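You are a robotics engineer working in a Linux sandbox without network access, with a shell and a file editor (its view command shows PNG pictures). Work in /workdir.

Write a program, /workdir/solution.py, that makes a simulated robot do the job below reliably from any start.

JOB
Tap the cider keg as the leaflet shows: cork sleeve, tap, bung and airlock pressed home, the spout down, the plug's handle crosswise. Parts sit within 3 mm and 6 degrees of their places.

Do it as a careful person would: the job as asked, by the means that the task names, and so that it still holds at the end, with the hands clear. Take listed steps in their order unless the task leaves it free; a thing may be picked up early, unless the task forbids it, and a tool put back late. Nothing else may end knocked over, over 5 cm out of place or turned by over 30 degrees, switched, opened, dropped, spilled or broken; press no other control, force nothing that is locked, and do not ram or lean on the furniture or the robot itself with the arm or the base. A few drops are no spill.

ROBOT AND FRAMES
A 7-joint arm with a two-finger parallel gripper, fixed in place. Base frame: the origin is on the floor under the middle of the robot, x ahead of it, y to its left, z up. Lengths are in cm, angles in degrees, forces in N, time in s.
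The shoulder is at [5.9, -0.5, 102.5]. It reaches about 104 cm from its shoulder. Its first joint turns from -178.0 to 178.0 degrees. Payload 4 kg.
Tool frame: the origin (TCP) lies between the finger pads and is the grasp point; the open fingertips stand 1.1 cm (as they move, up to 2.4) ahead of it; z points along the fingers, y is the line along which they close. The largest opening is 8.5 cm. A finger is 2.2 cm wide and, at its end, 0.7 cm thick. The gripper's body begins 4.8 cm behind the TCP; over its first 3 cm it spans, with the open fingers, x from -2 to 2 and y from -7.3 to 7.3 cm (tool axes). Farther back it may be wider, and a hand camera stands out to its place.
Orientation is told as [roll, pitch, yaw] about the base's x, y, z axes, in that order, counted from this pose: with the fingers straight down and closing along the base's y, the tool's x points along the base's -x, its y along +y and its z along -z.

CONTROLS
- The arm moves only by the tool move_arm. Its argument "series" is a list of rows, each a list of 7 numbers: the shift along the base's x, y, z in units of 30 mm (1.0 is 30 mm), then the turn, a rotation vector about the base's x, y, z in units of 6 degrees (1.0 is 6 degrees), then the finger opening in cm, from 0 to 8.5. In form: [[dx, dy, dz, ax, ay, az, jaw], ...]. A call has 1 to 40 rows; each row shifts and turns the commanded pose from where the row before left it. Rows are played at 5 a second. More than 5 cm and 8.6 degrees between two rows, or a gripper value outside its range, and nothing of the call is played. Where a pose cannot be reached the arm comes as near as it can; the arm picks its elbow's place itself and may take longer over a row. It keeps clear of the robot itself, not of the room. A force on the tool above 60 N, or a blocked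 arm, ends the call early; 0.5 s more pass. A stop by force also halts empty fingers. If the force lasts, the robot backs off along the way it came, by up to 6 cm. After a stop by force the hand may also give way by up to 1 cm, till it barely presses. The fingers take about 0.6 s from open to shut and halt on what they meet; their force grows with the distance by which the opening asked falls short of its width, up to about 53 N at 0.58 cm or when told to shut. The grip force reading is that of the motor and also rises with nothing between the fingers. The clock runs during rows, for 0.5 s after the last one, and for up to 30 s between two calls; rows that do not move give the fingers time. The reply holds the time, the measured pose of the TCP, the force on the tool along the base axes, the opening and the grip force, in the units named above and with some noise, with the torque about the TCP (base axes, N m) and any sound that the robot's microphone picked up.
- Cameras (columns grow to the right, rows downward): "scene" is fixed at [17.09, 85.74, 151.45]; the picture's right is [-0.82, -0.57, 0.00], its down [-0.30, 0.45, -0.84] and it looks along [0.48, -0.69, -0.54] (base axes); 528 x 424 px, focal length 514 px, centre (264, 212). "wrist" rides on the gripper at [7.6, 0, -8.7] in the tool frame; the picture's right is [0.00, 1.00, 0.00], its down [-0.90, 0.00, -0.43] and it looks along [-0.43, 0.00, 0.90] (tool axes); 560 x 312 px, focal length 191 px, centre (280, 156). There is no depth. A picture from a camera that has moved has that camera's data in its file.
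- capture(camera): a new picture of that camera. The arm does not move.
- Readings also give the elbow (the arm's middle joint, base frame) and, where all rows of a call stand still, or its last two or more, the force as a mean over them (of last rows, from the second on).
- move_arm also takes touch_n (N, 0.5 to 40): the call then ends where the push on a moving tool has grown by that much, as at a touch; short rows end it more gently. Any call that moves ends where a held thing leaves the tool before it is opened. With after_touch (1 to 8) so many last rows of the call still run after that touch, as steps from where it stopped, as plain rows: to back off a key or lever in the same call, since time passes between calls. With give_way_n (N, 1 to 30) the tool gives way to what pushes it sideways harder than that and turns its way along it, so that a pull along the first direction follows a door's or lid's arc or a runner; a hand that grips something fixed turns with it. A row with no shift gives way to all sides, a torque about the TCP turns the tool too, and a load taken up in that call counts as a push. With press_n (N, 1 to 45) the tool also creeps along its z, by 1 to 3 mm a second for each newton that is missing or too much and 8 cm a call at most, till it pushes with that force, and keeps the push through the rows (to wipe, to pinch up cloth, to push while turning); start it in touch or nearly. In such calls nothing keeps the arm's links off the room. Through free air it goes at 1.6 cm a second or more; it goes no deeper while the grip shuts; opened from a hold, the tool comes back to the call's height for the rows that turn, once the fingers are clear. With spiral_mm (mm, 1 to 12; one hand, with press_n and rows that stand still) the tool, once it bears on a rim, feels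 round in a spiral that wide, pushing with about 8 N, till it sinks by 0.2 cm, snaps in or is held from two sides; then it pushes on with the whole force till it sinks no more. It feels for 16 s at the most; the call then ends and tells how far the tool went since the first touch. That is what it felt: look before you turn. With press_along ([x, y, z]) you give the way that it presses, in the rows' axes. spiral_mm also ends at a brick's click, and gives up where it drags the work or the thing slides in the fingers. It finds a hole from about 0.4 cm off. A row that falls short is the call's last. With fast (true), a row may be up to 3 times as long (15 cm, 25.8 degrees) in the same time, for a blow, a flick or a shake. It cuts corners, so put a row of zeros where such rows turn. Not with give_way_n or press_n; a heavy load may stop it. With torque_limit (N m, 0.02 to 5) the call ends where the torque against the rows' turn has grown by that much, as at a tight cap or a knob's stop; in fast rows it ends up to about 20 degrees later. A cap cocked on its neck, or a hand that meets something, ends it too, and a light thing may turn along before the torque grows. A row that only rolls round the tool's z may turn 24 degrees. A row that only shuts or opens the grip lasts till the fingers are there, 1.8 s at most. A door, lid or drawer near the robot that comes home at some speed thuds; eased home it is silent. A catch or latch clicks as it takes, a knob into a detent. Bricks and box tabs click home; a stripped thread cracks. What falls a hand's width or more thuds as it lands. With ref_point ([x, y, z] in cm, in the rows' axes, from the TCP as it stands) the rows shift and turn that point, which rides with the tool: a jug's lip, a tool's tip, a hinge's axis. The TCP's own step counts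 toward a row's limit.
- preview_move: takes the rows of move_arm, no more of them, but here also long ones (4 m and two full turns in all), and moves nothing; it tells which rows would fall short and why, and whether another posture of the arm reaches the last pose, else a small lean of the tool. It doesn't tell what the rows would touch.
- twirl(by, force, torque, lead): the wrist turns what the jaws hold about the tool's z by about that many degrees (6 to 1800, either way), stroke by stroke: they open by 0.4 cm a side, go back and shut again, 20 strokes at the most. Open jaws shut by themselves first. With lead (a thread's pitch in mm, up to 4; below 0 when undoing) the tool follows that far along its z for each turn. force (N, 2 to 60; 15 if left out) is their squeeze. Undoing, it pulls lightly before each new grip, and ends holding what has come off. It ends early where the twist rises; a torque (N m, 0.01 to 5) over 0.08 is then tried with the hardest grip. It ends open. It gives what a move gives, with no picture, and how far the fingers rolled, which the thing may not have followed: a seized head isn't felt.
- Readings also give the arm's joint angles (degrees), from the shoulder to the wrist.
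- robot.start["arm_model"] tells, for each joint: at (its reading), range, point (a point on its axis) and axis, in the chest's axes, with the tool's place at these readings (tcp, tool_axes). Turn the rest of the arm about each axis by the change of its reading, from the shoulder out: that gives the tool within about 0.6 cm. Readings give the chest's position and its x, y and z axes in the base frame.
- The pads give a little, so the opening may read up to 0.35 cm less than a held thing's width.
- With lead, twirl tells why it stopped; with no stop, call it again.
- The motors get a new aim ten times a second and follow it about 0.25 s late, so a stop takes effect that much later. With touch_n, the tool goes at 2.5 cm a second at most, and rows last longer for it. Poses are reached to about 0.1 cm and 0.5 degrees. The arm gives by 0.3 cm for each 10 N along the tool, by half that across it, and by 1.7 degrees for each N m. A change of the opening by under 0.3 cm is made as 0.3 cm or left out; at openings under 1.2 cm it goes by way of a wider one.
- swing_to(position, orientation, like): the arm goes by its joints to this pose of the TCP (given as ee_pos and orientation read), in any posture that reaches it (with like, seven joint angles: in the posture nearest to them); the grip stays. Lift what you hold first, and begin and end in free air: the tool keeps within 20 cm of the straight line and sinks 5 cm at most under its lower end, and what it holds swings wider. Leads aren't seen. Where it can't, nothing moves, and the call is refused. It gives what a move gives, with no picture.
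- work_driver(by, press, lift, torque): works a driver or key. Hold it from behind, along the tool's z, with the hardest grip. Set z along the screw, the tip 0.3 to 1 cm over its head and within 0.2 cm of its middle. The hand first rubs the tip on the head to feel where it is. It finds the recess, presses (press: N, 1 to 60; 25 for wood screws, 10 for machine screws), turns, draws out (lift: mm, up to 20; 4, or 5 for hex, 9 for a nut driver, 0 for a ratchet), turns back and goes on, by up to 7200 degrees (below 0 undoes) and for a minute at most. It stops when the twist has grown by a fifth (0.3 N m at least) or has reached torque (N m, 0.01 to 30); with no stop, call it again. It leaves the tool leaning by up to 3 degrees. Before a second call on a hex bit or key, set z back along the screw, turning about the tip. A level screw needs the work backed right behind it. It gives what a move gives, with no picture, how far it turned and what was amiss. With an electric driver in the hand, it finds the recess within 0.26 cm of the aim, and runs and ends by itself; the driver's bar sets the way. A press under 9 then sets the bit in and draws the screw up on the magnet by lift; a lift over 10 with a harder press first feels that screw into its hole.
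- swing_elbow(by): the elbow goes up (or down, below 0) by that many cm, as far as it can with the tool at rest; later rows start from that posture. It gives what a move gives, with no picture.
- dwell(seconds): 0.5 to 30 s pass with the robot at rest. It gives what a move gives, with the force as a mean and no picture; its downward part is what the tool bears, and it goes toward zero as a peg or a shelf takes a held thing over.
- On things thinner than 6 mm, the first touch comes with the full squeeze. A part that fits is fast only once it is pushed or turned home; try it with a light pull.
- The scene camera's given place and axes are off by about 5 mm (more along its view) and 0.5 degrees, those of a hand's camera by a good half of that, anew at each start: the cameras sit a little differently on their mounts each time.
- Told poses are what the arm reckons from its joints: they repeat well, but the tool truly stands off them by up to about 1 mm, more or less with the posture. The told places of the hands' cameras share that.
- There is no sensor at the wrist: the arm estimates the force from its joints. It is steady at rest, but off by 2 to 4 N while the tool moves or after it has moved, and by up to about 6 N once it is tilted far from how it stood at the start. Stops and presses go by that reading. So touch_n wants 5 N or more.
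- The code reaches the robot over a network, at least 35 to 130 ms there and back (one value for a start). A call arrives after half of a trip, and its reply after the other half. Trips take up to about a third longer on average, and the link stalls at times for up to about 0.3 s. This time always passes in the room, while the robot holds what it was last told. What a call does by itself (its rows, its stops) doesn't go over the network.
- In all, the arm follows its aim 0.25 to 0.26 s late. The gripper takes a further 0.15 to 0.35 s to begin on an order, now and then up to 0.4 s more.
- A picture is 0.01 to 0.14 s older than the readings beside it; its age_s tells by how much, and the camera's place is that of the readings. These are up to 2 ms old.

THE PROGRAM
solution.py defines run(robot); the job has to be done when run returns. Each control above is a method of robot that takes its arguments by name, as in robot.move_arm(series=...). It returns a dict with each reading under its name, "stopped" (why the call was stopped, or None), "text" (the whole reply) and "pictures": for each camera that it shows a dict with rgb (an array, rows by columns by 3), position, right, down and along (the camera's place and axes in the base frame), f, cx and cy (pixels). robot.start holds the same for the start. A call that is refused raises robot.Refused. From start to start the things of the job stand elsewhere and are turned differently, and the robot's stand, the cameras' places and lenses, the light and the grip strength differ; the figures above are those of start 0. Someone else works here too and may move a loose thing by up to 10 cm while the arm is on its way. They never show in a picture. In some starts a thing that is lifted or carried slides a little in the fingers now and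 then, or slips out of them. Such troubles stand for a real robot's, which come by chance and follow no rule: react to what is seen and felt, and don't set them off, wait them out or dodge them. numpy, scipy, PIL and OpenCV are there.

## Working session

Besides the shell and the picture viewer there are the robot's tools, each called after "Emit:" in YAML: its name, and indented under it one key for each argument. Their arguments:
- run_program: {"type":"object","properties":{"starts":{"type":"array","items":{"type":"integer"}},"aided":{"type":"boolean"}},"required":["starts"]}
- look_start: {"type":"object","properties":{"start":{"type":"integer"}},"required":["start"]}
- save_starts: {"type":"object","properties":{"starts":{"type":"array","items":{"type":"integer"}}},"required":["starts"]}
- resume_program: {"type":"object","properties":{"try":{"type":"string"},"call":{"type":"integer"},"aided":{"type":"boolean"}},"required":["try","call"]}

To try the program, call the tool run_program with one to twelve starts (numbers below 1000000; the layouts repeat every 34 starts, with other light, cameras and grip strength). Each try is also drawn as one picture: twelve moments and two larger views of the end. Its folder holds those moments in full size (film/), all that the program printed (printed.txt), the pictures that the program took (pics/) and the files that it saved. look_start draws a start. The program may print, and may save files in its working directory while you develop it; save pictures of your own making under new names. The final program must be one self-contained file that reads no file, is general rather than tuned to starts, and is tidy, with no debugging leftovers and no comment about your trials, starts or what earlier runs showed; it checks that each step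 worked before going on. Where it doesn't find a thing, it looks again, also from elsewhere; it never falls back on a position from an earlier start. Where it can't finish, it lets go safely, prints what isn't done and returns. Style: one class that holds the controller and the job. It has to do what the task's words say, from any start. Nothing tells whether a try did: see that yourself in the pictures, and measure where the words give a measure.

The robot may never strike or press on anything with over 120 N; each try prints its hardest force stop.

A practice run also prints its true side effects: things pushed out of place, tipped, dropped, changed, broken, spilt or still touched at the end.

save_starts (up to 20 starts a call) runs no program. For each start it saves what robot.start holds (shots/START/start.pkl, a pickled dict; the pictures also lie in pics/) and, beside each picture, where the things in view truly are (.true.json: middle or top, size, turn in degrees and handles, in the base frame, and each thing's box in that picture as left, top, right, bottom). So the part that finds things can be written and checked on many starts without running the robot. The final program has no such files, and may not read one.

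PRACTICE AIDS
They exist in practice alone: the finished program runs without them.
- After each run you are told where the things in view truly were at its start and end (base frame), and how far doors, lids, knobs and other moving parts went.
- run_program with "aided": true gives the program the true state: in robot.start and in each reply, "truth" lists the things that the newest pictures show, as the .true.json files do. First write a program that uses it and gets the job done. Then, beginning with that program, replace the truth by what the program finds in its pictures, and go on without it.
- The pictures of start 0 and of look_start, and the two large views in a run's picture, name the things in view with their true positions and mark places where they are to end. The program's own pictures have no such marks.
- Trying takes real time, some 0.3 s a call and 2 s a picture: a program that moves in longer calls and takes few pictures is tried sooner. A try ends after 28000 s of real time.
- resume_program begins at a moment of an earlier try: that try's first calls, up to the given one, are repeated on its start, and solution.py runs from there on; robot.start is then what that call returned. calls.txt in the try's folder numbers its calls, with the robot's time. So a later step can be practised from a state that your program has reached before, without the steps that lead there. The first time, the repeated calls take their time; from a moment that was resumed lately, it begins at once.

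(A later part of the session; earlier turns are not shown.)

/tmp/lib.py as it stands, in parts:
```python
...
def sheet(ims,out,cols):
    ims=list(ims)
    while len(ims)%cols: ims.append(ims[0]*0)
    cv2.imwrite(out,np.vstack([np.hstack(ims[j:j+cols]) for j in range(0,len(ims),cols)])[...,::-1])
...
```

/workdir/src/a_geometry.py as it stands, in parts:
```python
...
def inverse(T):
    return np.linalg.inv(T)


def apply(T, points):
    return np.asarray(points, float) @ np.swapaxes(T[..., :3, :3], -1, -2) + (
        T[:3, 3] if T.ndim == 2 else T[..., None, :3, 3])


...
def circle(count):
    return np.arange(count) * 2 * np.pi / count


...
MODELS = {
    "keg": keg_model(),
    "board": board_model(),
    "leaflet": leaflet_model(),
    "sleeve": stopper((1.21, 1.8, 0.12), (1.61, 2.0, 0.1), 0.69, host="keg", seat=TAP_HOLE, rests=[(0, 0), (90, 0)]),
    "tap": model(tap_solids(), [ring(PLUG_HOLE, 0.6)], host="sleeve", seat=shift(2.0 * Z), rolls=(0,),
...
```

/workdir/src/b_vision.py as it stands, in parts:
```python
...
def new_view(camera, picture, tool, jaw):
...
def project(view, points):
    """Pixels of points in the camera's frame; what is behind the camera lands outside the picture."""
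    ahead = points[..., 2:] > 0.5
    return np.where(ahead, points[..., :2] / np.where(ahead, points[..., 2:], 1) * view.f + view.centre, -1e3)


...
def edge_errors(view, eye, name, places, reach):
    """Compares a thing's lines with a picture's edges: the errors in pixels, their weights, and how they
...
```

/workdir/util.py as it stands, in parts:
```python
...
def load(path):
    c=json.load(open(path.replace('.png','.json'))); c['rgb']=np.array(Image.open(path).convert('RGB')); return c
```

```bash
cd /workdir/runs/013_start0 && cat printed.txt | head -20; wc -l log.txt; cut -c1-170 log.txt | head -210
```

```text
363 log.txt
#0 [ 35.16 -13.39 115.65] w8.50 f [0. 0. 0.]   PICS
> survey @0 t0
  #1 [ 35.16 -13.37 115.65] w8.50 f [ 0.26  0.05 -0.05]   
  #2 picture scene no 0
  > search_fixture keg @2 t1
  < search_fixture (<[67.96 -0.84 74.  ] z[0. 0. 1.] y[0.01 1.   0.  ]>, 0.71) cpu 0.4
  > search_fixture board @2 t1
  < search_fixture (<[52.61 20.63 74.  ] z[0. 0. 1.] y[0. 1. 0.]>, 0.70) cpu 0.3
  > search_fixture leaflet @2 t1
  < search_fixture (<[81.75 38.48 74.  ] z[0. 0. 1.] y[-0.11  0.99  0.  ]>, 0.62) cpu 0.7
  #10 picture wrist no 1
  #18 picture wrist no 2
  #22 picture wrist no 3
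  #27 picture wrist no 4
  #28 picture scene no 5
  > search_fixture board @28 t55
  < search_fixture (<[53.78 19.55 74.  ] z[0. 0. 1.] y[-0.  1.  0.]>, 0.65) cpu 0.8
  > search_fixture keg @28 t55
  < search_fixture (<[69.41 -1.96 74.  ] z[0. 0. 1.] y[0. 1. 0.]>, 0.64) cpu 0.4
  > search_part tap @28 t55
  < search_part (<[55.3  15.66 78.64] z[-1. -0.  0.] y[ 0.   -0.01  1.  ]>, 0.80) cpu 6.0
  > search_part sleeve @28 t55
  < search_part (<[51.61 25.64 76.46] z[-1.   -0.01  0.01] y[ 0.   -0.98 -0.18]>, 0.82) cpu 3.0
  > search_part bung @28 t55
  < search_part (<[58.77 37.88 75.56] z[ 0.   -0.01  1.  ] y[0.13 0.99 0.01]>, 0.83) cpu 2.9
  > search_part airlock @28 t55
  < search_part (<[66.1  10.16 75.6 ] z[0.12 0.99 0.02] y[-0.98  0.11  0.16]>, 0.82) cpu 3.6
  > search_part plug @28 t55
  < search_part (<[67.91 18.64 76.5 ] z[ 0.   -0.01  1.  ] y[-0.5   0.87  0.01]>, 0.80) cpu 5.0
> fit sleeve @28 t55
  > fetch sleeve @28 t55
    > plan sleeve @28 t55
    < plan {cost=6.66 tool=<[49.26 25.76 78.24] z[ 0.25 -0.07 -0.97] y[-0.01  1.   -0.08]> width=3.22 opening=4.62} cpu 1.2
    > pick sleeve {cost=6.66 tool=<[49.26 25.76 78.24] z[ 0.25 -0.07 -0.97] y[-0.01  1.   -0.08]> width=3.22 opening=4.62} @28 t55
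      #29 [54.99  2.07 99.66] w8.50 f [-0.25  0.18  1.24]   
      #32 picture wrist no 6
      #33 [47.52 26.29 85.02] w4.60 f [ 2.31 -2.82  1.44]   
      #34 [47.95 26.2  82.98] w4.60 f [ 1.9 -1.9  4. ]   
      #35 [48.06 26.06 83.12] w4.64 f [ 2.  -2.3  4.1]   
      #36 [48.11 26.14 83.04] w4.60 f [ 0.4 -2.5  3.1]   
      #37 [47.96 26.15 83.06] w4.60 f [ 0.4 -1.6  1.8]   
      #38 [49.37 25.85 78.17] w4.64 f [ 0.8 -1.4  0.8]   
      #39 [49.27 25.73 78.25] w4.60 f [ 1.4 -1.4  1.4]   
      #40 [49.21 25.79 78.16] w4.60 f [ 1.2 -2.2  1.7]   
      #41 [49.29 25.82 78.26] w4.60 f [ 0.7 -1.6  2.1]   
      #42 [49.31 25.79 78.26] w3.16 f [ 1.48 -2.46  2.16]   
      #43 [49.31 25.79 78.26] w3.16 f [ 1.58 -2.42  2.16]   
      #44 [48.11 26.15 83.01] w3.16 f [ 0.1 -1.  -0.1]   
      #45 [48.09 26.15 83.15] w3.16 f [ 0.6 -1.8 -0.1]   
      #46 [48.   26.11 83.02] w3.16 f [ 0.3 -1.6  0.8]   
      #47 [47.96 26.21 83.01] w3.16 f [ 0.2 -1.3  0.9]   
      #48 picture wrist no 7
      in hand sleeve shift [-0.02  0.05  0.01] turn [0.11 2.64 0.29] None err [ 0.14  0.03 -0.08]
    < pick True cpu 0.1
  > insert sleeve @48 t100
    > bring @48 t100
    < bring <[0. 0. 0.] z[-0. -0.  1.] y[ 1. -0. -0.]> cpu 0.2
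    #54 [53.96 -1.53 85.6 ] w3.16 rel [-0.07 -0.02  2.52] F [-0.41 -1.   -1.5 ]   
    #55 [54.02 -1.61 85.63] w3.16 rel [0.01 0.01 2.46] F [-0.71 -0.9  -2.  ]   
    #56 [54.02 -1.62 85.62] w3.16 rel [ 0.04 -0.01  2.47] F [ 0.09 -1.1  -1.7 ]   
    #57 [53.92 -1.56 85.68] w3.16 rel [-0.04  0.06  2.56] F [-0.4 -1.2 -0.8]   
    #58 picture wrist no 8
    in hand sleeve shift [ 0.07 -0.   -0.09] turn [ 0.1  -0.11  0.54] None err [-0.    0.08  0.02]
    #59 [54.26 -1.63 85.6 ] w3.16 rel [0.02 0.05 2.31] F [-1.1 -2.  -0.2]   
    #60 [54.28 -1.64 85.52] w3.16 rel [-0.01 -0.05  2.29] F [ 0.7 -0.8  0.4]   
    #61 [54.31 -1.59 85.55] w3.16 rel [-0.01 -0.02  2.27] F [-0.3 -1.1  0.2]   
    #62 [54.19 -1.64 85.59] w3.16 rel [0.01 0.03 2.38] F [-0.6 -2.4 -0.2]   
    #63 [56.46 -1.66 85.62] w3.16 rel [0.01 0.04 0.12] F [-1.01 -2.9  -3.3 ]   
    > push @63 t115
    > push @63 t115
      #64 [56.48 -1.66 85.61] w3.16 rel [0.02 0.03 0.11] F [-0.73 -4.7  -6.6 ]   
      #65 [56.51 -1.66 85.62] w3.16 rel [0.01 0.03 0.08] F [-0.14 -4.4  -8.5 ]   
      #66 [56.51 -1.63 85.63] w3.16 rel [-0.    0.03  0.08] F [ -0.55  -4.5  -10.3 ]   
      #67 [56.52 -1.64 85.63] w3.16 rel [0.01 0.03 0.08] F [  0.45  -4.5  -11.6 ]   
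      #68 [56.53 -1.63 85.63] w3.16 rel [-0.    0.03  0.07] F [  0.34  -5.1  -13.  ]   
      #69 [56.54 -1.64 85.64] w3.16 rel [0.01 0.03 0.07] F [  0.63  -4.3  -15.3 ]   
      #70 [56.54 -1.63 85.64] w3.16 rel [0.   0.03 0.07] F [  0.22  -4.8  -16.9 ]   
      #71 [56.56 -1.63 85.65] w3.16 rel [0.   0.03 0.05] F [  0.92  -4.2  -18.5 ]   
      #72 [56.56 -1.63 85.65] w3.16 rel [0.01 0.02 0.06] F [  0.41  -4.6  -19.8 ]   
      #73 [56.57 -1.63 85.65] w3.16 rel [0.01 0.02 0.05] F [  0.9  -5.3 -22.2]   
      #74 [56.59 -1.61 85.66] w3.16 rel [-0.01  0.02  0.04] F [ -0.31  -5.3  -24.9 ]   
      #75 [56.67 -1.61 85.7 ] w3.16 rel [-0.01  0.06 -0.04] F [  0.39  -5.9  -24.9 ]  snap 
    > ease @75 t124
      #76 [56.67 -1.61 85.71] w3.16 rel [-0.    0.08 -0.04] F [ -0.68  -1.3  -17.4 ]   
      #77 [56.66 -1.6  85.71] w3.16 rel [-0.01  0.08 -0.04] F [ -1.45   3.3  -11.39]   
      #78 [56.65 -1.6  85.7 ] w3.16 rel [-0.02  0.09 -0.04] F [ -2.45   0.6  -10.29]   
      #79 [56.65 -1.6  85.7 ] w3.16 rel [-0.02  0.1  -0.05] F [-1.54  0.7  -9.19]   
      #80 [56.64 -1.61 85.7 ] w3.16 rel [-0.01  0.11 -0.04] F [-0.92  2.8  -4.4 ]   
    > let_go @80 t128
      #81 [56.64 -1.6  85.71] w4.64 f [-0.5  -1.02  0.18]   
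      #82 [55.52 -0.32 90.58] w4.64 f [ 1.5 -2.3  0.6]   
      #83 [55.25 -0.28 90.35] w4.64 f [ 1.9 -2.3  1.9]   
      #84 [55.19 -0.28 90.37] w4.64 f [ 1.3 -1.8  1.8]   
      #85 [55.25 -0.4  90.26] w4.64 f [ 1.5 -1.6  0.2]   
  < insert True cpu 0.3
  > inspect sleeve @85 t135
    #86 [55.24 -0.4  90.26] w8.50 f [ 1.56 -1.62  0.22]   
    #91 picture wrist no 9
    #99 picture wrist no 10
  < inspect {out=-0.05 error=<[ 0.06 -0.01 -0.05] z[0.01 0.01 1.  ] y[ 0.01  1.   -0.01]> support=0.75} cpu 0.5
< fit {out=-0.05 error=<[ 0.06 -0.01 -0.05] z[0.01 0.01 1.  ] y[ 0.01  1.   -0.01]> support=0.75} cpu 2.2
> fit tap @99 t158
  > fetch tap @99 t158
    > plan tap @99 t158
    < plan {cost=3.08 tool=<[50.4  15.63 80.52] z[-0.    0.01 -1.  ] y[ 0.   -1.   -0.01]> width=2.62 opening=4.02} cpu 2.4
    > pick tap {cost=3.08 tool=<[50.4  15.63 80.52] z[-0.    0.01 -1.  ] y[ 0.   -1.   -0.01]> width=2.62 opening=4.02} @99 t158
      #100 [56.01 -6.94 97.65] w8.50 f [ 1.6  -1.39  3.52]   
      #106 picture wrist no 11
      #107 [50.4  15.48 87.49] w4.10 f [ 0.56 -1.9   2.65]   
      #108 [50.41 15.57 85.56] w4.10 f [1.4 0.1 0.5]   
      #109 [50.49 15.64 80.63] w4.10 f [0.8 0.6 2.5]   
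      #110 [50.51 15.63 80.51] w4.10 f [1.1 1.1 1.6]   
      #111 [50.37 15.53 80.64] w4.10 f [0.7 0.3 0.3]   
      #112 [50.52 15.67 80.55] w4.10 f [ 1.3 -0.9  0.5]   
      #113 [50.43 15.62 80.52] w2.61 f [ 1.04 -1.37  0.5 ]   
      #114 [50.43 15.62 80.52] w2.61 f [ 1.1  -1.43  0.5 ]   
      #115 [50.41 15.62 85.56] w2.61 f [ 2.2 -1.5  1.5]   
      #116 [50.51 15.58 85.53] w2.61 f [ 0.7 -2.   1.6]   
      #117 [50.44 15.51 85.57] w2.61 f [ 1.4 -1.4  1.8]   
      #118 picture wrist no 12
      in hand tap shift [-0.06 -0.05  0.05] turn [-0.16 -0.37  0.53] None err [-0.1   0.    0.09]
    < pick True cpu 0.2
  > insert tap @118 t184
    > bring @118 t184
    < bring <[ 0. -0.  0.] z[0. 0. 1.] y[-0.  1.  0.]> cpu 0.3
    #124 [48.8  -3.96 83.76] w2.61 rel [ 0.   -0.04  3.37] F [ 2.29  1.14 -0.87]   
    #125 [48.87 -4.07 83.86] w2.61 rel [-0.09  0.08  3.29] F [1.88 1.52 0.43]   
    #126 [48.88 -3.91 83.73] w2.61 rel [ 0.05 -0.09  3.28] F [1.78 0.81 1.32]   
    #127 [48.85 -4.08 83.76] w2.61 rel [0.02 0.13 3.3 ] F [3.17 1.74 0.64]   
    #128 picture wrist no 13
    in hand tap shift [0.01 0.02 0.21] turn [ 0.43  0.79 -0.42] None err [-0.06  0.09 -0.04]
    #129 [49.1  -4.15 83.87] w2.61 rel [-0.01 -0.1   3.09] F [0.68 1.51 0.42]   
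    #130 [49.03 -4.24 83.88] w2.61 rel [-0.07  0.01  3.16] F [1.19 0.61 0.61]   
    #131 [49.12 -4.18 83.76] w2.61 rel [ 0.05 -0.05  3.07] F [ 1.59  0.53 -0.28]   
    #132 [49.07 -4.27 83.81] w2.61 rel [0.06 0.07 3.1 ] F [ 2.18  1.23 -0.17]   
    #133 [52.06 -4.08 83.92] w2.61 rel [-0.05 -0.09  0.11] F [ 3.82  1.01 -5.46]  snap 
    > push @133 t205
    > push @133 t205
    > ease @133 t205
      #134 [52.06 -4.08 83.92] w2.61 rel [-0.06 -0.09  0.11] F [ 4.7   1.6  -3.05]   
    > let_go @134 t206
      #135 [52.05 -4.01 83.92] w4.02 f [-0.37  0.06  3.19]   
      #136 [52.08 -9.17 83.82] w4.02 f [-0.7  0.4  2.2]   
      #137 [52.08 -8.99 83.87] w4.02 f [-0.2 -0.3  2.3]   
  < insert True cpu 0.4
  > inspect tap @137 t211
    #138 [52.08 -9.   83.89] w8.50 f [-0.38 -0.26  2.41]   
    #144 picture wrist no 14
    #149 picture wrist no 15
  < inspect {out=0.09 error=<[-0.09 -0.02  0.09] z[-0.01 -0.02  1.  ] y[0.   1.   0.02]> support=0.65} cpu 0.5
< fit {out=0.09 error=<[-0.09 -0.02  0.09] z[-0.01 -0.02  1.  ] y[0.   1.   0.02]> support=0.65} cpu 3.4
> fit plug @149 t231
  > fetch plug @149 t231
    > plan plug @149 t231
    < plan {cost=3.71 tool=<[67.61 19.14 79.15] z[ 0.35 -0.61 -0.71] y[-0.87 -0.5  -0.  ]> width=3.95 opening=5.35} cpu 1.0
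    > pick plug {cost=3.71 tool=<[67.61 19.14 79.15] z[ 0.35 -0.61 -0.71] y[-0.87 -0.5  -0.  ]> width=3.95 opening=5.35} @149 t231
      #150 [48.51 -1.68 90.69] w8.50 f [ 1.76 -0.54  1.94]   
      #158 picture wrist no 16
      #159 [65.15 23.37 84.13] w5.30 f [-0.08 -0.73  0.51]   
      #160 [65.83 22.34 82.85] w5.30 f [ 3.  -2.   0.9]   
      #161 [65.8  22.34 82.84] w5.30 f [ 1.8 -2.7  0.3]   
      #162 [67.57 19.24 79.21] w5.30 f [ 2.  -1.3  0. ]   
      #163 [67.63 19.34 79.33] w5.30 f [ 1.6 -0.2 -0.1]   
      #164 [67.53 19.3  79.23] w5.30 f [ 2.3 -1.5  0.9]   
      #165 [67.6  19.27 79.19] w5.30 f [ 2.9 -2.8  1.1]   
      #166 [67.61 19.28 79.22] w4.02 f [ 2.89 -2.24  2.07]   
      #167 [67.61 19.28 79.22] w4.02 f [ 2.88 -2.28  2.1 ]   
      #168 [65.81 22.38 82.88] w4.02 f [ 2.9 -4.1  0.3]   
      #169 [65.84 22.28 82.87] w4.02 f [ 2.9 -3.1 -0.3]   
      #170 [65.84 22.32 82.85] w4.02 f [ 2.1 -2.2  0.1]   
      #171 picture wrist no 17
      in hand plug shift [ 0.1  -0.03  0.  ] turn [ 0.04  0.5  -0.45] None err [0.   0.08 0.08]
    < pick True cpu 0.2
  > insert plug @171 t263
    > bring @171 t263
    < bring <[-0.  0.  0.] z[-0.  0.  1.] y[-0.  1. -0.]> cpu 0.5
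    #181 [52.15 -9.18 83.87] w4.02 rel [0.01 0.05 3.26] F [-0.61  0.4  -0.59]   
    #182 [52.21 -9.1  83.87] w4.02 rel [-0.02 -0.01  3.17] F [-0.03  0.01 -1.7 ]   
    #183 [52.21 -9.27 83.86] w4.02 rel [-0.02  0.01  3.34] F [-1.64  0.92 -2.37]   
    #184 [52.21 -9.11 83.95] w4.02 rel [ 0.08 -0.01  3.18] F [-1.94  0.92 -2.36]   
    #185 picture wrist no 18
    in hand plug shift [-0.08 -0.02  0.26] turn [ 0.05 -0.44  0.26] None err [ 0.01  0.09 -0.04]
    #186 [52.03 -9.24 83.9 ] w4.02 rel [0.04 0.02 3.08] F [-2.22  0.8  -1.06]   
    #187 [52.12 -9.17 83.86] w4.02 rel [-0.01 -0.07  3.01] F [-1.22  0.81 -1.07]   
    #188 [51.97 -9.17 83.85] w4.02 rel [-0.02  0.1   3.  ] F [-0.92  0.41 -0.88]   
    #189 [52.15 -9.13 83.86] w4.02 rel [-0.01 -0.1   2.97] F [-0.8  -0.7  -0.29]   
    #190 [52.07 -6.21 83.87] w4.02 rel [-0.05  0.01  0.05] F [-1.66  1.33 -3.66]   
    > push @190 t294
    > push @190 t294
      #191 [52.07 -6.19 83.87] w4.02 rel [-0.05  0.01  0.03] F [-2.62 -1.54 -7.77]   
      #192 [52.07 -6.19 83.87] w4.02 rel [-0.05  0.01  0.03] F [-2.55 -2.42 -9.88]   
      #193 [52.07 -6.19 83.88] w4.02 rel [-0.05  0.01  0.03] F [ -1.29  -2.9  -11.91]   
      #194 [52.07 -6.19 83.89] w4.02 rel [-0.04 -0.    0.03] F [ -0.94  -2.28 -15.01]   
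      #195 [52.07 -6.19 83.89] w4.02 rel [-0.04 -0.01  0.03] F [ -1.37  -2.86 -17.3 ]   
      #196 [52.07 -6.18 83.89] w4.02 rel [-0.05 -0.01  0.02] F [ -1.9   -3.34 -19.2 ]   
      #197 [52.07 -6.18 83.89] w4.02 rel [-0.05 -0.01  0.02] F [ -2.13  -4.13 -21.2 ]   
      #198 [52.08 -6.12 83.88] w4.02 rel [-0.06 -0.04 -0.03] F [ -2.48  -2.9  -23.89]   
      #199 [52.09 -6.11 83.88] w4.02 rel [-0.07 -0.05 -0.04] F [ -2.72  -4.38 -26.3 ]   
      #200 [52.08 -6.11 83.89] w4.02 rel [-0.06 -0.05 -0.04] F [ -1.03  -3.08 -27.01]   
      #201 [52.08 -6.1  83.89] w4.02 rel [-0.06 -0.06 -0.05] F [ -1.26  -3.86 -28.82]   
      #202 [52.07 -6.09 83.89] w4.02 rel [-0.07 -0.06 -0.05] F [ -1.71  -3.33 -32.11]   
      #203 [52.07 -6.08 83.89] w4.02 rel [-0.07 -0.06 -0.06] F [ -2.04  -4.32 -33.91]   
      #204 [52.06 -6.08 83.89] w4.02 rel [-0.07 -0.06 -0.06] F [ -1.86  -2.91 -35.2 ]   
      #205 [52.06 -6.07 83.89] w4.02 rel [-0.07 -0.07 -0.07] F [ -1.99  -3.59 -37.1 ]   
    > ease @205 t306
      #206 [52.07 -6.09 83.9 ] w4.02 rel [-0.06 -0.07 -0.05] F [  0.4    5.9  -23.86]   
      #207 [52.05 -6.1  83.91] w4.02 rel [-0.05 -0.04 -0.04] F [  0.91   6.64 -16.96]   
      #208 [52.05 -6.1  83.91] w4.02 rel [-0.04 -0.04 -0.04] F [  1.47   6.52 -13.47]   
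      #209 [52.08 -6.12 83.9 ] w4.02 rel [-0.05 -0.05 -0.03] F [ 0.24  4.58 -9.47]   
      #210 [52.09 -6.12 83.9 ] w4.02 rel [-0.04 -0.05 -0.03] F [ 0.26  3.47 -8.48]   
```

View /workdir/runs/013_start0/film.png

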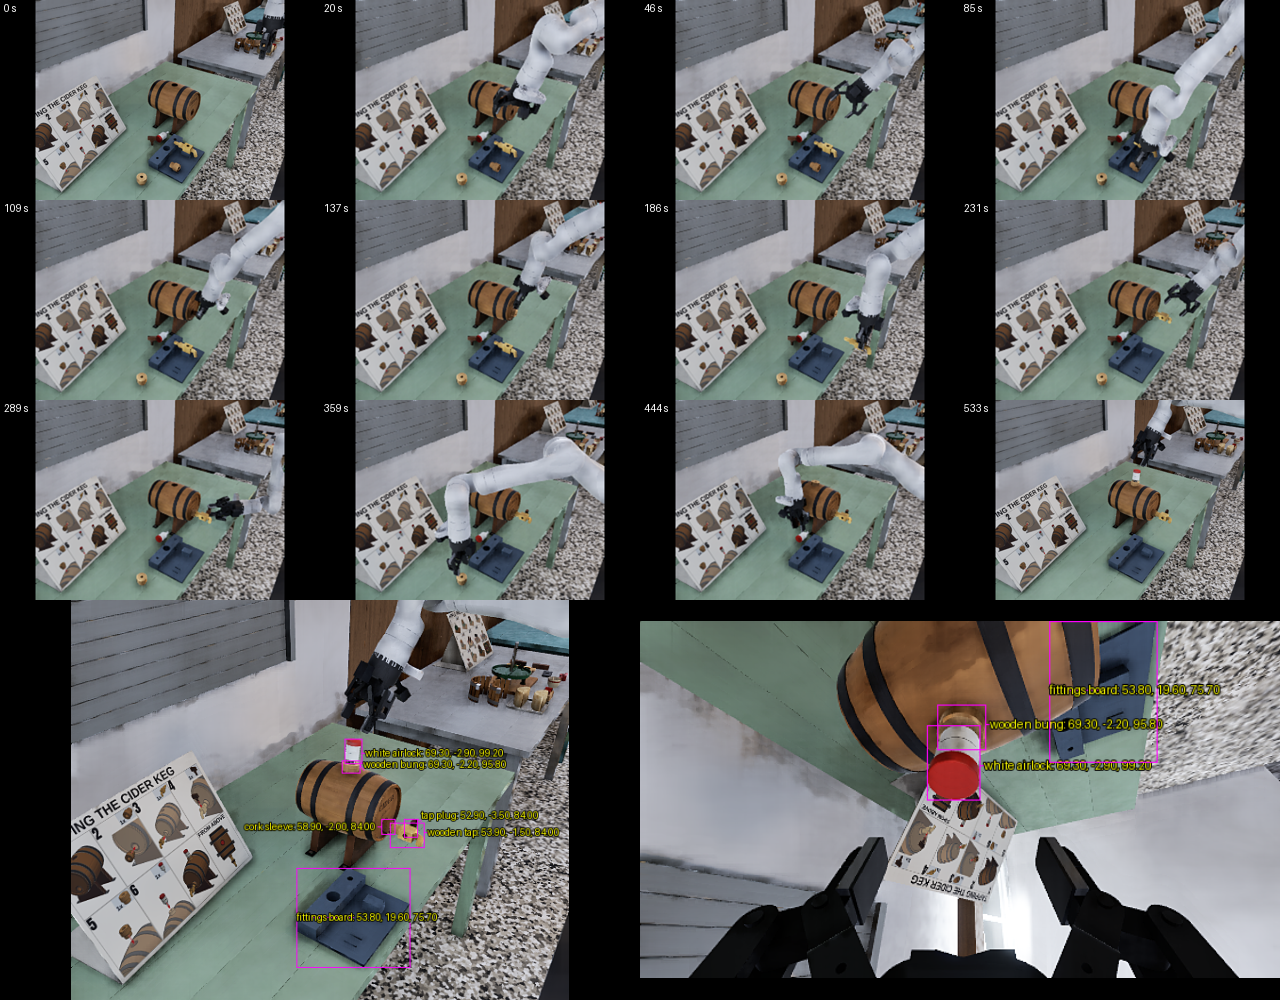

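```bash
cd /workdir/runs/013_start0 && cut -c1-150 log.txt | sed -n '211,400p' | grep -v "w[0-9.]* f \[" 
```

```text
    > let_go @210 t310
  < insert False cpu 0.6
  > inspect plug @215 t317
    #224 picture wrist no 19
    #229 picture wrist no 20
  < inspect {out=0.06 error=<[0.05 0.06 0.06] z[ 0.01 -0.02  1.  ] y[0.   1.   0.02]> support=0.82} cpu 0.5
< fit {out=0.06 error=<[0.05 0.06 0.06] z[ 0.01 -0.02  1.  ] y[0.   1.   0.02]> support=0.82} cpu 2.2
> fit bung @229 t341
  > fetch bung @229 t341
    > plan bung @229 t341
    < plan {cost=4.08 tool=<[58.78 37.86 78.53] z[-0.    0.01 -1.  ] y[ 0.13 -0.99 -0.01]> width=4.00 opening=5.40} cpu 2.1
    > pick bung {cost=4.08 tool=<[58.78 37.86 78.53] z[-0.    0.01 -1.  ] y[ 0.13 -0.99 -0.01]> width=4.00 opening=5.40} @229 t341
      #237 picture wrist no 21
      #253 picture wrist no 22
      in hand bung shift [ 0.22 -0.04  0.17] turn [ 0.05 -1.53 -0.04] None err [-0.08 -0.   -0.18]
    < pick True cpu 0.2
  > insert bung @253 t372
    > bring @253 t372
    < bring <[-0. -0. -0.] z[-0. -0.  1.] y[ 0.26  0.97 -0.  ]> cpu 0.1
    #259 [ 69.04  -2.01 101.13] w3.71 rel [-0.01  0.06  2.19] F [-0.6  0.7 -1.6]   
    #260 [ 69.06  -2.06 101.29] w3.71 rel [0.01 0.01 2.35] F [-0.7  1.  -0.7]   
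    #261 picture wrist no 23
    in hand bung shift [ 0.22  0.   -0.29] turn [-0.48  0.27 -0.04] None err [0.07 0.07 0.15]
    #262 [ 68.79  -2.1  100.74] w3.71 rel [-0.05  0.    2.1 ] F [-0.21  2.5  -0.4 ]   
    #263 [ 68.91  -2.05 100.76] w3.71 rel [0.05 0.03 2.12] F [-0.51  2.2  -0.6 ]   
    #264 [ 68.82  -2.1  100.74] w3.71 rel [-0.03 -0.02  2.1 ] F [-0.21  1.6  -1.3 ]   
    #265 [68.87 -2.15 98.78] w3.71 rel [ 0.04 -0.05  0.14] F [ 0.09  2.7  -3.2 ]   
    > push @265 t386
    > push @265 t386
      #266 [68.87 -2.16 98.78] w3.71 rel [ 0.04 -0.06  0.14] F [ 0.49  2.8  -9.1 ]   
      #267 [68.88 -2.15 98.74] w3.71 rel [ 0.05 -0.05  0.1 ] F [ -0.31   2.4  -11.3 ]   
      #268 [68.88 -2.14 98.72] w3.71 rel [ 0.06 -0.04  0.08] F [  0.09   2.2  -13.2 ]   
      #269 [68.87 -2.14 98.71] w3.71 rel [ 0.06 -0.04  0.07] F [  1.69   2.01 -16.1 ]   
      #270 [68.87 -2.14 98.71] w3.67 rel [ 0.07 -0.04  0.08] F [  3.19   2.21 -20.  ]   
      #271 [68.86 -2.15 98.7 ] w3.67 rel [ 0.07 -0.05  0.07] F [  3.19   2.01 -22.  ]   
      #272 [68.85 -2.15 98.7 ] w3.67 rel [ 0.07 -0.05  0.07] F [  2.29   1.61 -24.2 ]   
      #273 [68.85 -2.15 98.68] w3.67 rel [ 0.09 -0.05  0.05] F [  2.89   2.41 -27.7 ]   
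      #274 [68.84 -2.16 98.67] w3.67 rel [ 0.08 -0.06  0.04] F [  3.79   2.62 -30.  ]   
      #275 [68.87 -2.15 98.62] w3.67 rel [ 0.13 -0.05 -0.  ] F [  2.19   1.61 -32.2 ]   
      #276 [68.85 -2.16 98.51] w3.67 rel [ 0.11 -0.06 -0.11] F [  2.3    0.91 -33.9 ]   
      #277 [68.88 -2.17 98.46] w3.67 rel [ 0.14 -0.07 -0.16] F [  3.4    0.42 -35.2 ]   
      #278 [68.87 -2.17 98.43] w3.67 rel [ 0.15 -0.07 -0.19] F [  1.3    1.01 -36.4 ]   
    > ease @278 t399
      #279 [68.88 -2.17 98.42] w3.67 rel [ 0.15 -0.07 -0.2 ] F [ -2.     0.89 -23.9 ]   
      #280 [68.89 -2.17 98.42] w3.67 rel [ 0.14 -0.07 -0.2 ] F [ -5.4    1.08 -15.1 ]   
      #281 [68.88 -2.18 98.42] w3.67 rel [ 0.12 -0.08 -0.21] F [-6.7   0.97 -9.9 ]   
      #282 [68.89 -2.18 98.42] w3.67 rel [ 0.11 -0.07 -0.21] F [-4.    0.78 -7.7 ]   
      #283 [68.91 -2.18 98.43] w3.67 rel [ 0.12 -0.08 -0.2 ] F [-4.31  1.88 -6.3 ]   
    > let_go @283 t404
  < insert False cpu 0.2
  > inspect bung @288 t410
    #292 picture wrist no 24
    #297 picture wrist no 25
  < inspect {out=-0.03 error=<[-0.04 -0.12 -0.03] z[ 0.03 -0.1   0.99] y[0.04 0.99 0.1 ]> support=0.79} cpu 0.4
< fit {out=-0.03 error=<[-0.04 -0.12 -0.03] z[ 0.03 -0.1   0.99] y[0.04 0.99 0.1 ]> support=0.79} cpu 3.0
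> fit airlock @297 t427
  > fetch airlock @297 t427
    > plan airlock @297 t427
    < plan {cost=3.21 tool=<[66.89 14.3  77.48] z[-0.16  0.04 -0.99] y[ 0.98 -0.11 -0.16]> width=3.30 opening=4.70} cpu 1.0
    > pick airlock {cost=3.21 tool=<[66.89 14.3  77.48] z[-0.16  0.04 -0.99] y[ 0.98 -0.11 -0.16]> width=3.30 opening=4.70} @297 t427
      #305 picture wrist no 26
      #318 picture wrist no 27
      in hand airlock shift [-0.07  0.1   0.19] turn [-0.04  1.46 -1.16] None err [0.07 0.03 0.07]
    < pick True cpu 0.2
  > insert airlock @318 t456
    > bring @318 t456
      REFUSED swing [  0.62  13.58 -10.87 118.78 -24.18 -30.81  29.93]
    < bring <[-0. -0. -0.] z[ 0. -0.  1.] y[ 0.87  0.5  -0.  ]> cpu 0.2
    #328 [ 68.99  -1.16 104.75] w3.39 rel [0.05 0.05 2.66] F [-1.14  2.37 -1.99]   
    #329 [ 68.9   -1.21 104.68] w3.39 rel [-0.03 -0.05  2.6 ] F [-1.6   2.16 -1.69]   
    #330 [ 68.98  -1.13 104.85] w3.39 rel [0.01 0.08 2.75] F [-0.68  2.57 -2.4 ]   
    #331 [ 68.96  -1.27 104.75] w3.39 rel [ 0.05 -0.06  2.67] F [-0.97  2.5  -3.21]   
    #332 picture wrist no 28
    in hand airlock shift [-0.1 -0.1 -0. ] turn [-0.03  0.32 -0.14] None err [0.04 0.06 0.04]
    #333 [ 68.81  -1.17 104.64] w3.39 rel [-0.02  0.05  2.44] F [-1.73  2.59 -2.14]   
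    #334 [ 68.84  -1.24 104.64] w3.39 rel [ 0.03 -0.01  2.45] F [-1.58  2.79 -2.66]   
    #335 [ 68.82  -0.95 102.3 ] w3.39 rel [-0.01  0.01  0.09] F [-1.43  0.58 -2.12]   
    > push @335 t483
    > push @335 t483
      #336 [ 68.82  -0.91 102.3 ] w3.39 rel [-0.02  0.04  0.09] F [-0.92  1.03 -5.17]   
      #337 [ 68.82  -0.89 102.29] w3.39 rel [-0.01  0.04  0.09] F [ 0.53  1.47 -7.98]   
      #338 [ 68.81  -0.9  102.29] w3.39 rel [0.   0.05 0.09] F [-0.74  0.52 -9.23]   
      #339 [ 68.8   -0.86 102.28] w3.39 rel [-0.02  0.06  0.08] F [ -0.59   1.06 -10.49]   
      #340 [ 68.81  -0.83 102.26] w3.39 rel [-0.01  0.08  0.06] F [ -0.61   1.18 -12.11]   
      #341 [ 68.78  -0.81 102.26] w3.39 rel [-0.03  0.09  0.06] F [ -1.43   1.45 -13.07]   
      #342 [ 68.79  -0.79 102.25] w3.39 rel [-0.03  0.09  0.06] F [ -0.62   1.91 -15.  ]   
      #343 [ 68.77  -0.79 102.24] w3.39 rel [-0.04  0.09  0.05] F [ -0.36   1.46 -17.76]   
      #344 [ 68.75  -0.77 102.23] w3.39 rel [-0.05  0.09  0.05] F [ -1.75   2.26 -19.  ]   
      #345 [ 68.74  -0.75 102.23] w3.39 rel [-0.05  0.1   0.04] F [ -1.79   2.08 -20.49]   
      #346 [ 68.74  -0.74 102.22] w3.39 rel [-0.05  0.11  0.03] F [ -1.68   1.76 -21.77]   
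      #347 [ 68.76  -0.72 102.23] w3.39 rel [-0.04  0.12  0.05] F [ -0.54   2.47 -23.3 ]   
      #348 [ 68.74  -0.72 102.22] w3.39 rel [-0.05  0.12  0.04] F [ -1.24   2.08 -24.8 ]   
      #349 [ 68.76  -0.7  102.13] w3.39 rel [-0.04  0.12 -0.05] F [ -2.38   2.4  -26.28]  snap 
    > ease @349 t493
      #350 [ 68.78  -0.74 102.14] w3.39 rel [-0.03  0.11 -0.05] F [ -2.54   2.15 -21.53]   
      #351 [ 68.79  -0.74 102.14] w3.39 rel [-0.03  0.11 -0.05] F [ -1.28   3.79 -18.84]   
      #352 [ 68.78  -0.73 102.15] w3.39 rel [-0.06  0.13 -0.05] F [ -3.54   3.24 -14.74]   
      #353 [ 68.79  -0.74 102.15] w3.39 rel [-0.06  0.14 -0.05] F [ -2.29   3.2  -11.98]   
      #354 [ 68.79  -0.74 102.16] w3.39 rel [-0.06  0.14 -0.04] F [ -2.4    3.53 -10.61]   
    > let_go @354 t497
  < insert True cpu 0.3
  > inspect airlock @359 t504
    #365 picture wrist no 29
    #374 picture wrist no 30
  < inspect {out=-0.14 error=<[ 0.21  0.02 -0.14] z[ 0.09 -0.03  1.  ] y[0.01 1.   0.03]> support=0.95} cpu 0.5
< fit {out=-0.14 error=<[ 0.21  0.02 -0.14] z[ 0.09 -0.03  1.  ] y[0.01 1.   0.03]> support=0.95} cpu 2.0
```

```bash
cd /tmp && cat > show.py <<'EOF'
from lib import *
# usage: show.py run name idx... : crops around the named thing, raw on top, with fit below
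A=pickle.load(open(f'/workdir/runs/{sys.argv[1]}/all.pkl','rb')); name=sys.argv[2]; top=[];bot=[]
for j in map(int,sys.argv[3:]):
    s=A['shots'][j]; nx=A['shots'][j+1] if j+1<len(A['shots']) else dict(places=A['places'],held=None)
    v=new_view(s['camera'],s['picture'],s['tool'],s['width']); pl=dict(s['places'])
    if s['held'] and nx['held']==s['held']: pl[s['held']]=s['tool']@nx['in_hand']
    eye=v.told@s['mounts'][v.camera]; c=apply(inverse(eye)@pl[name],MODELS[name].middle); p=project(v,c)
    r=max(18,int((MODELS[name].radius+1.5)*v.f/c[2])); k=300/(2*r)
    M=np.array([[k,0,150-k*p[0]],[0,k,150-k*p[1]]]); im=cv2.warpAffine(s['picture']['rgb'],M,(300,300),flags=cv2.INTER_CUBIC); top.append(im.copy())
    for n in pl:
        f=edge_errors(v,eye,n,pl,1.5)
        if f:
            for q,o,w in zip(f.pixels,f.offset,f.weight): cv2.circle(im,tuple(np.round(M@np.r_[q,1]).astype(int)),1,(0,255,255) if abs(o)<.9 and w>.3 else (255,0,255),-1)
    cv2.putText(im,str(j),(4,14),0,.5,(255,255,0)); bot.append(im)
sheet(top+bot,'/tmp/o.png',len(top))
EOF
OMP_NUM_THREADS=1 python show.py 013_start0 bung 21 22 23 24 25
```

```text
(no output)
```

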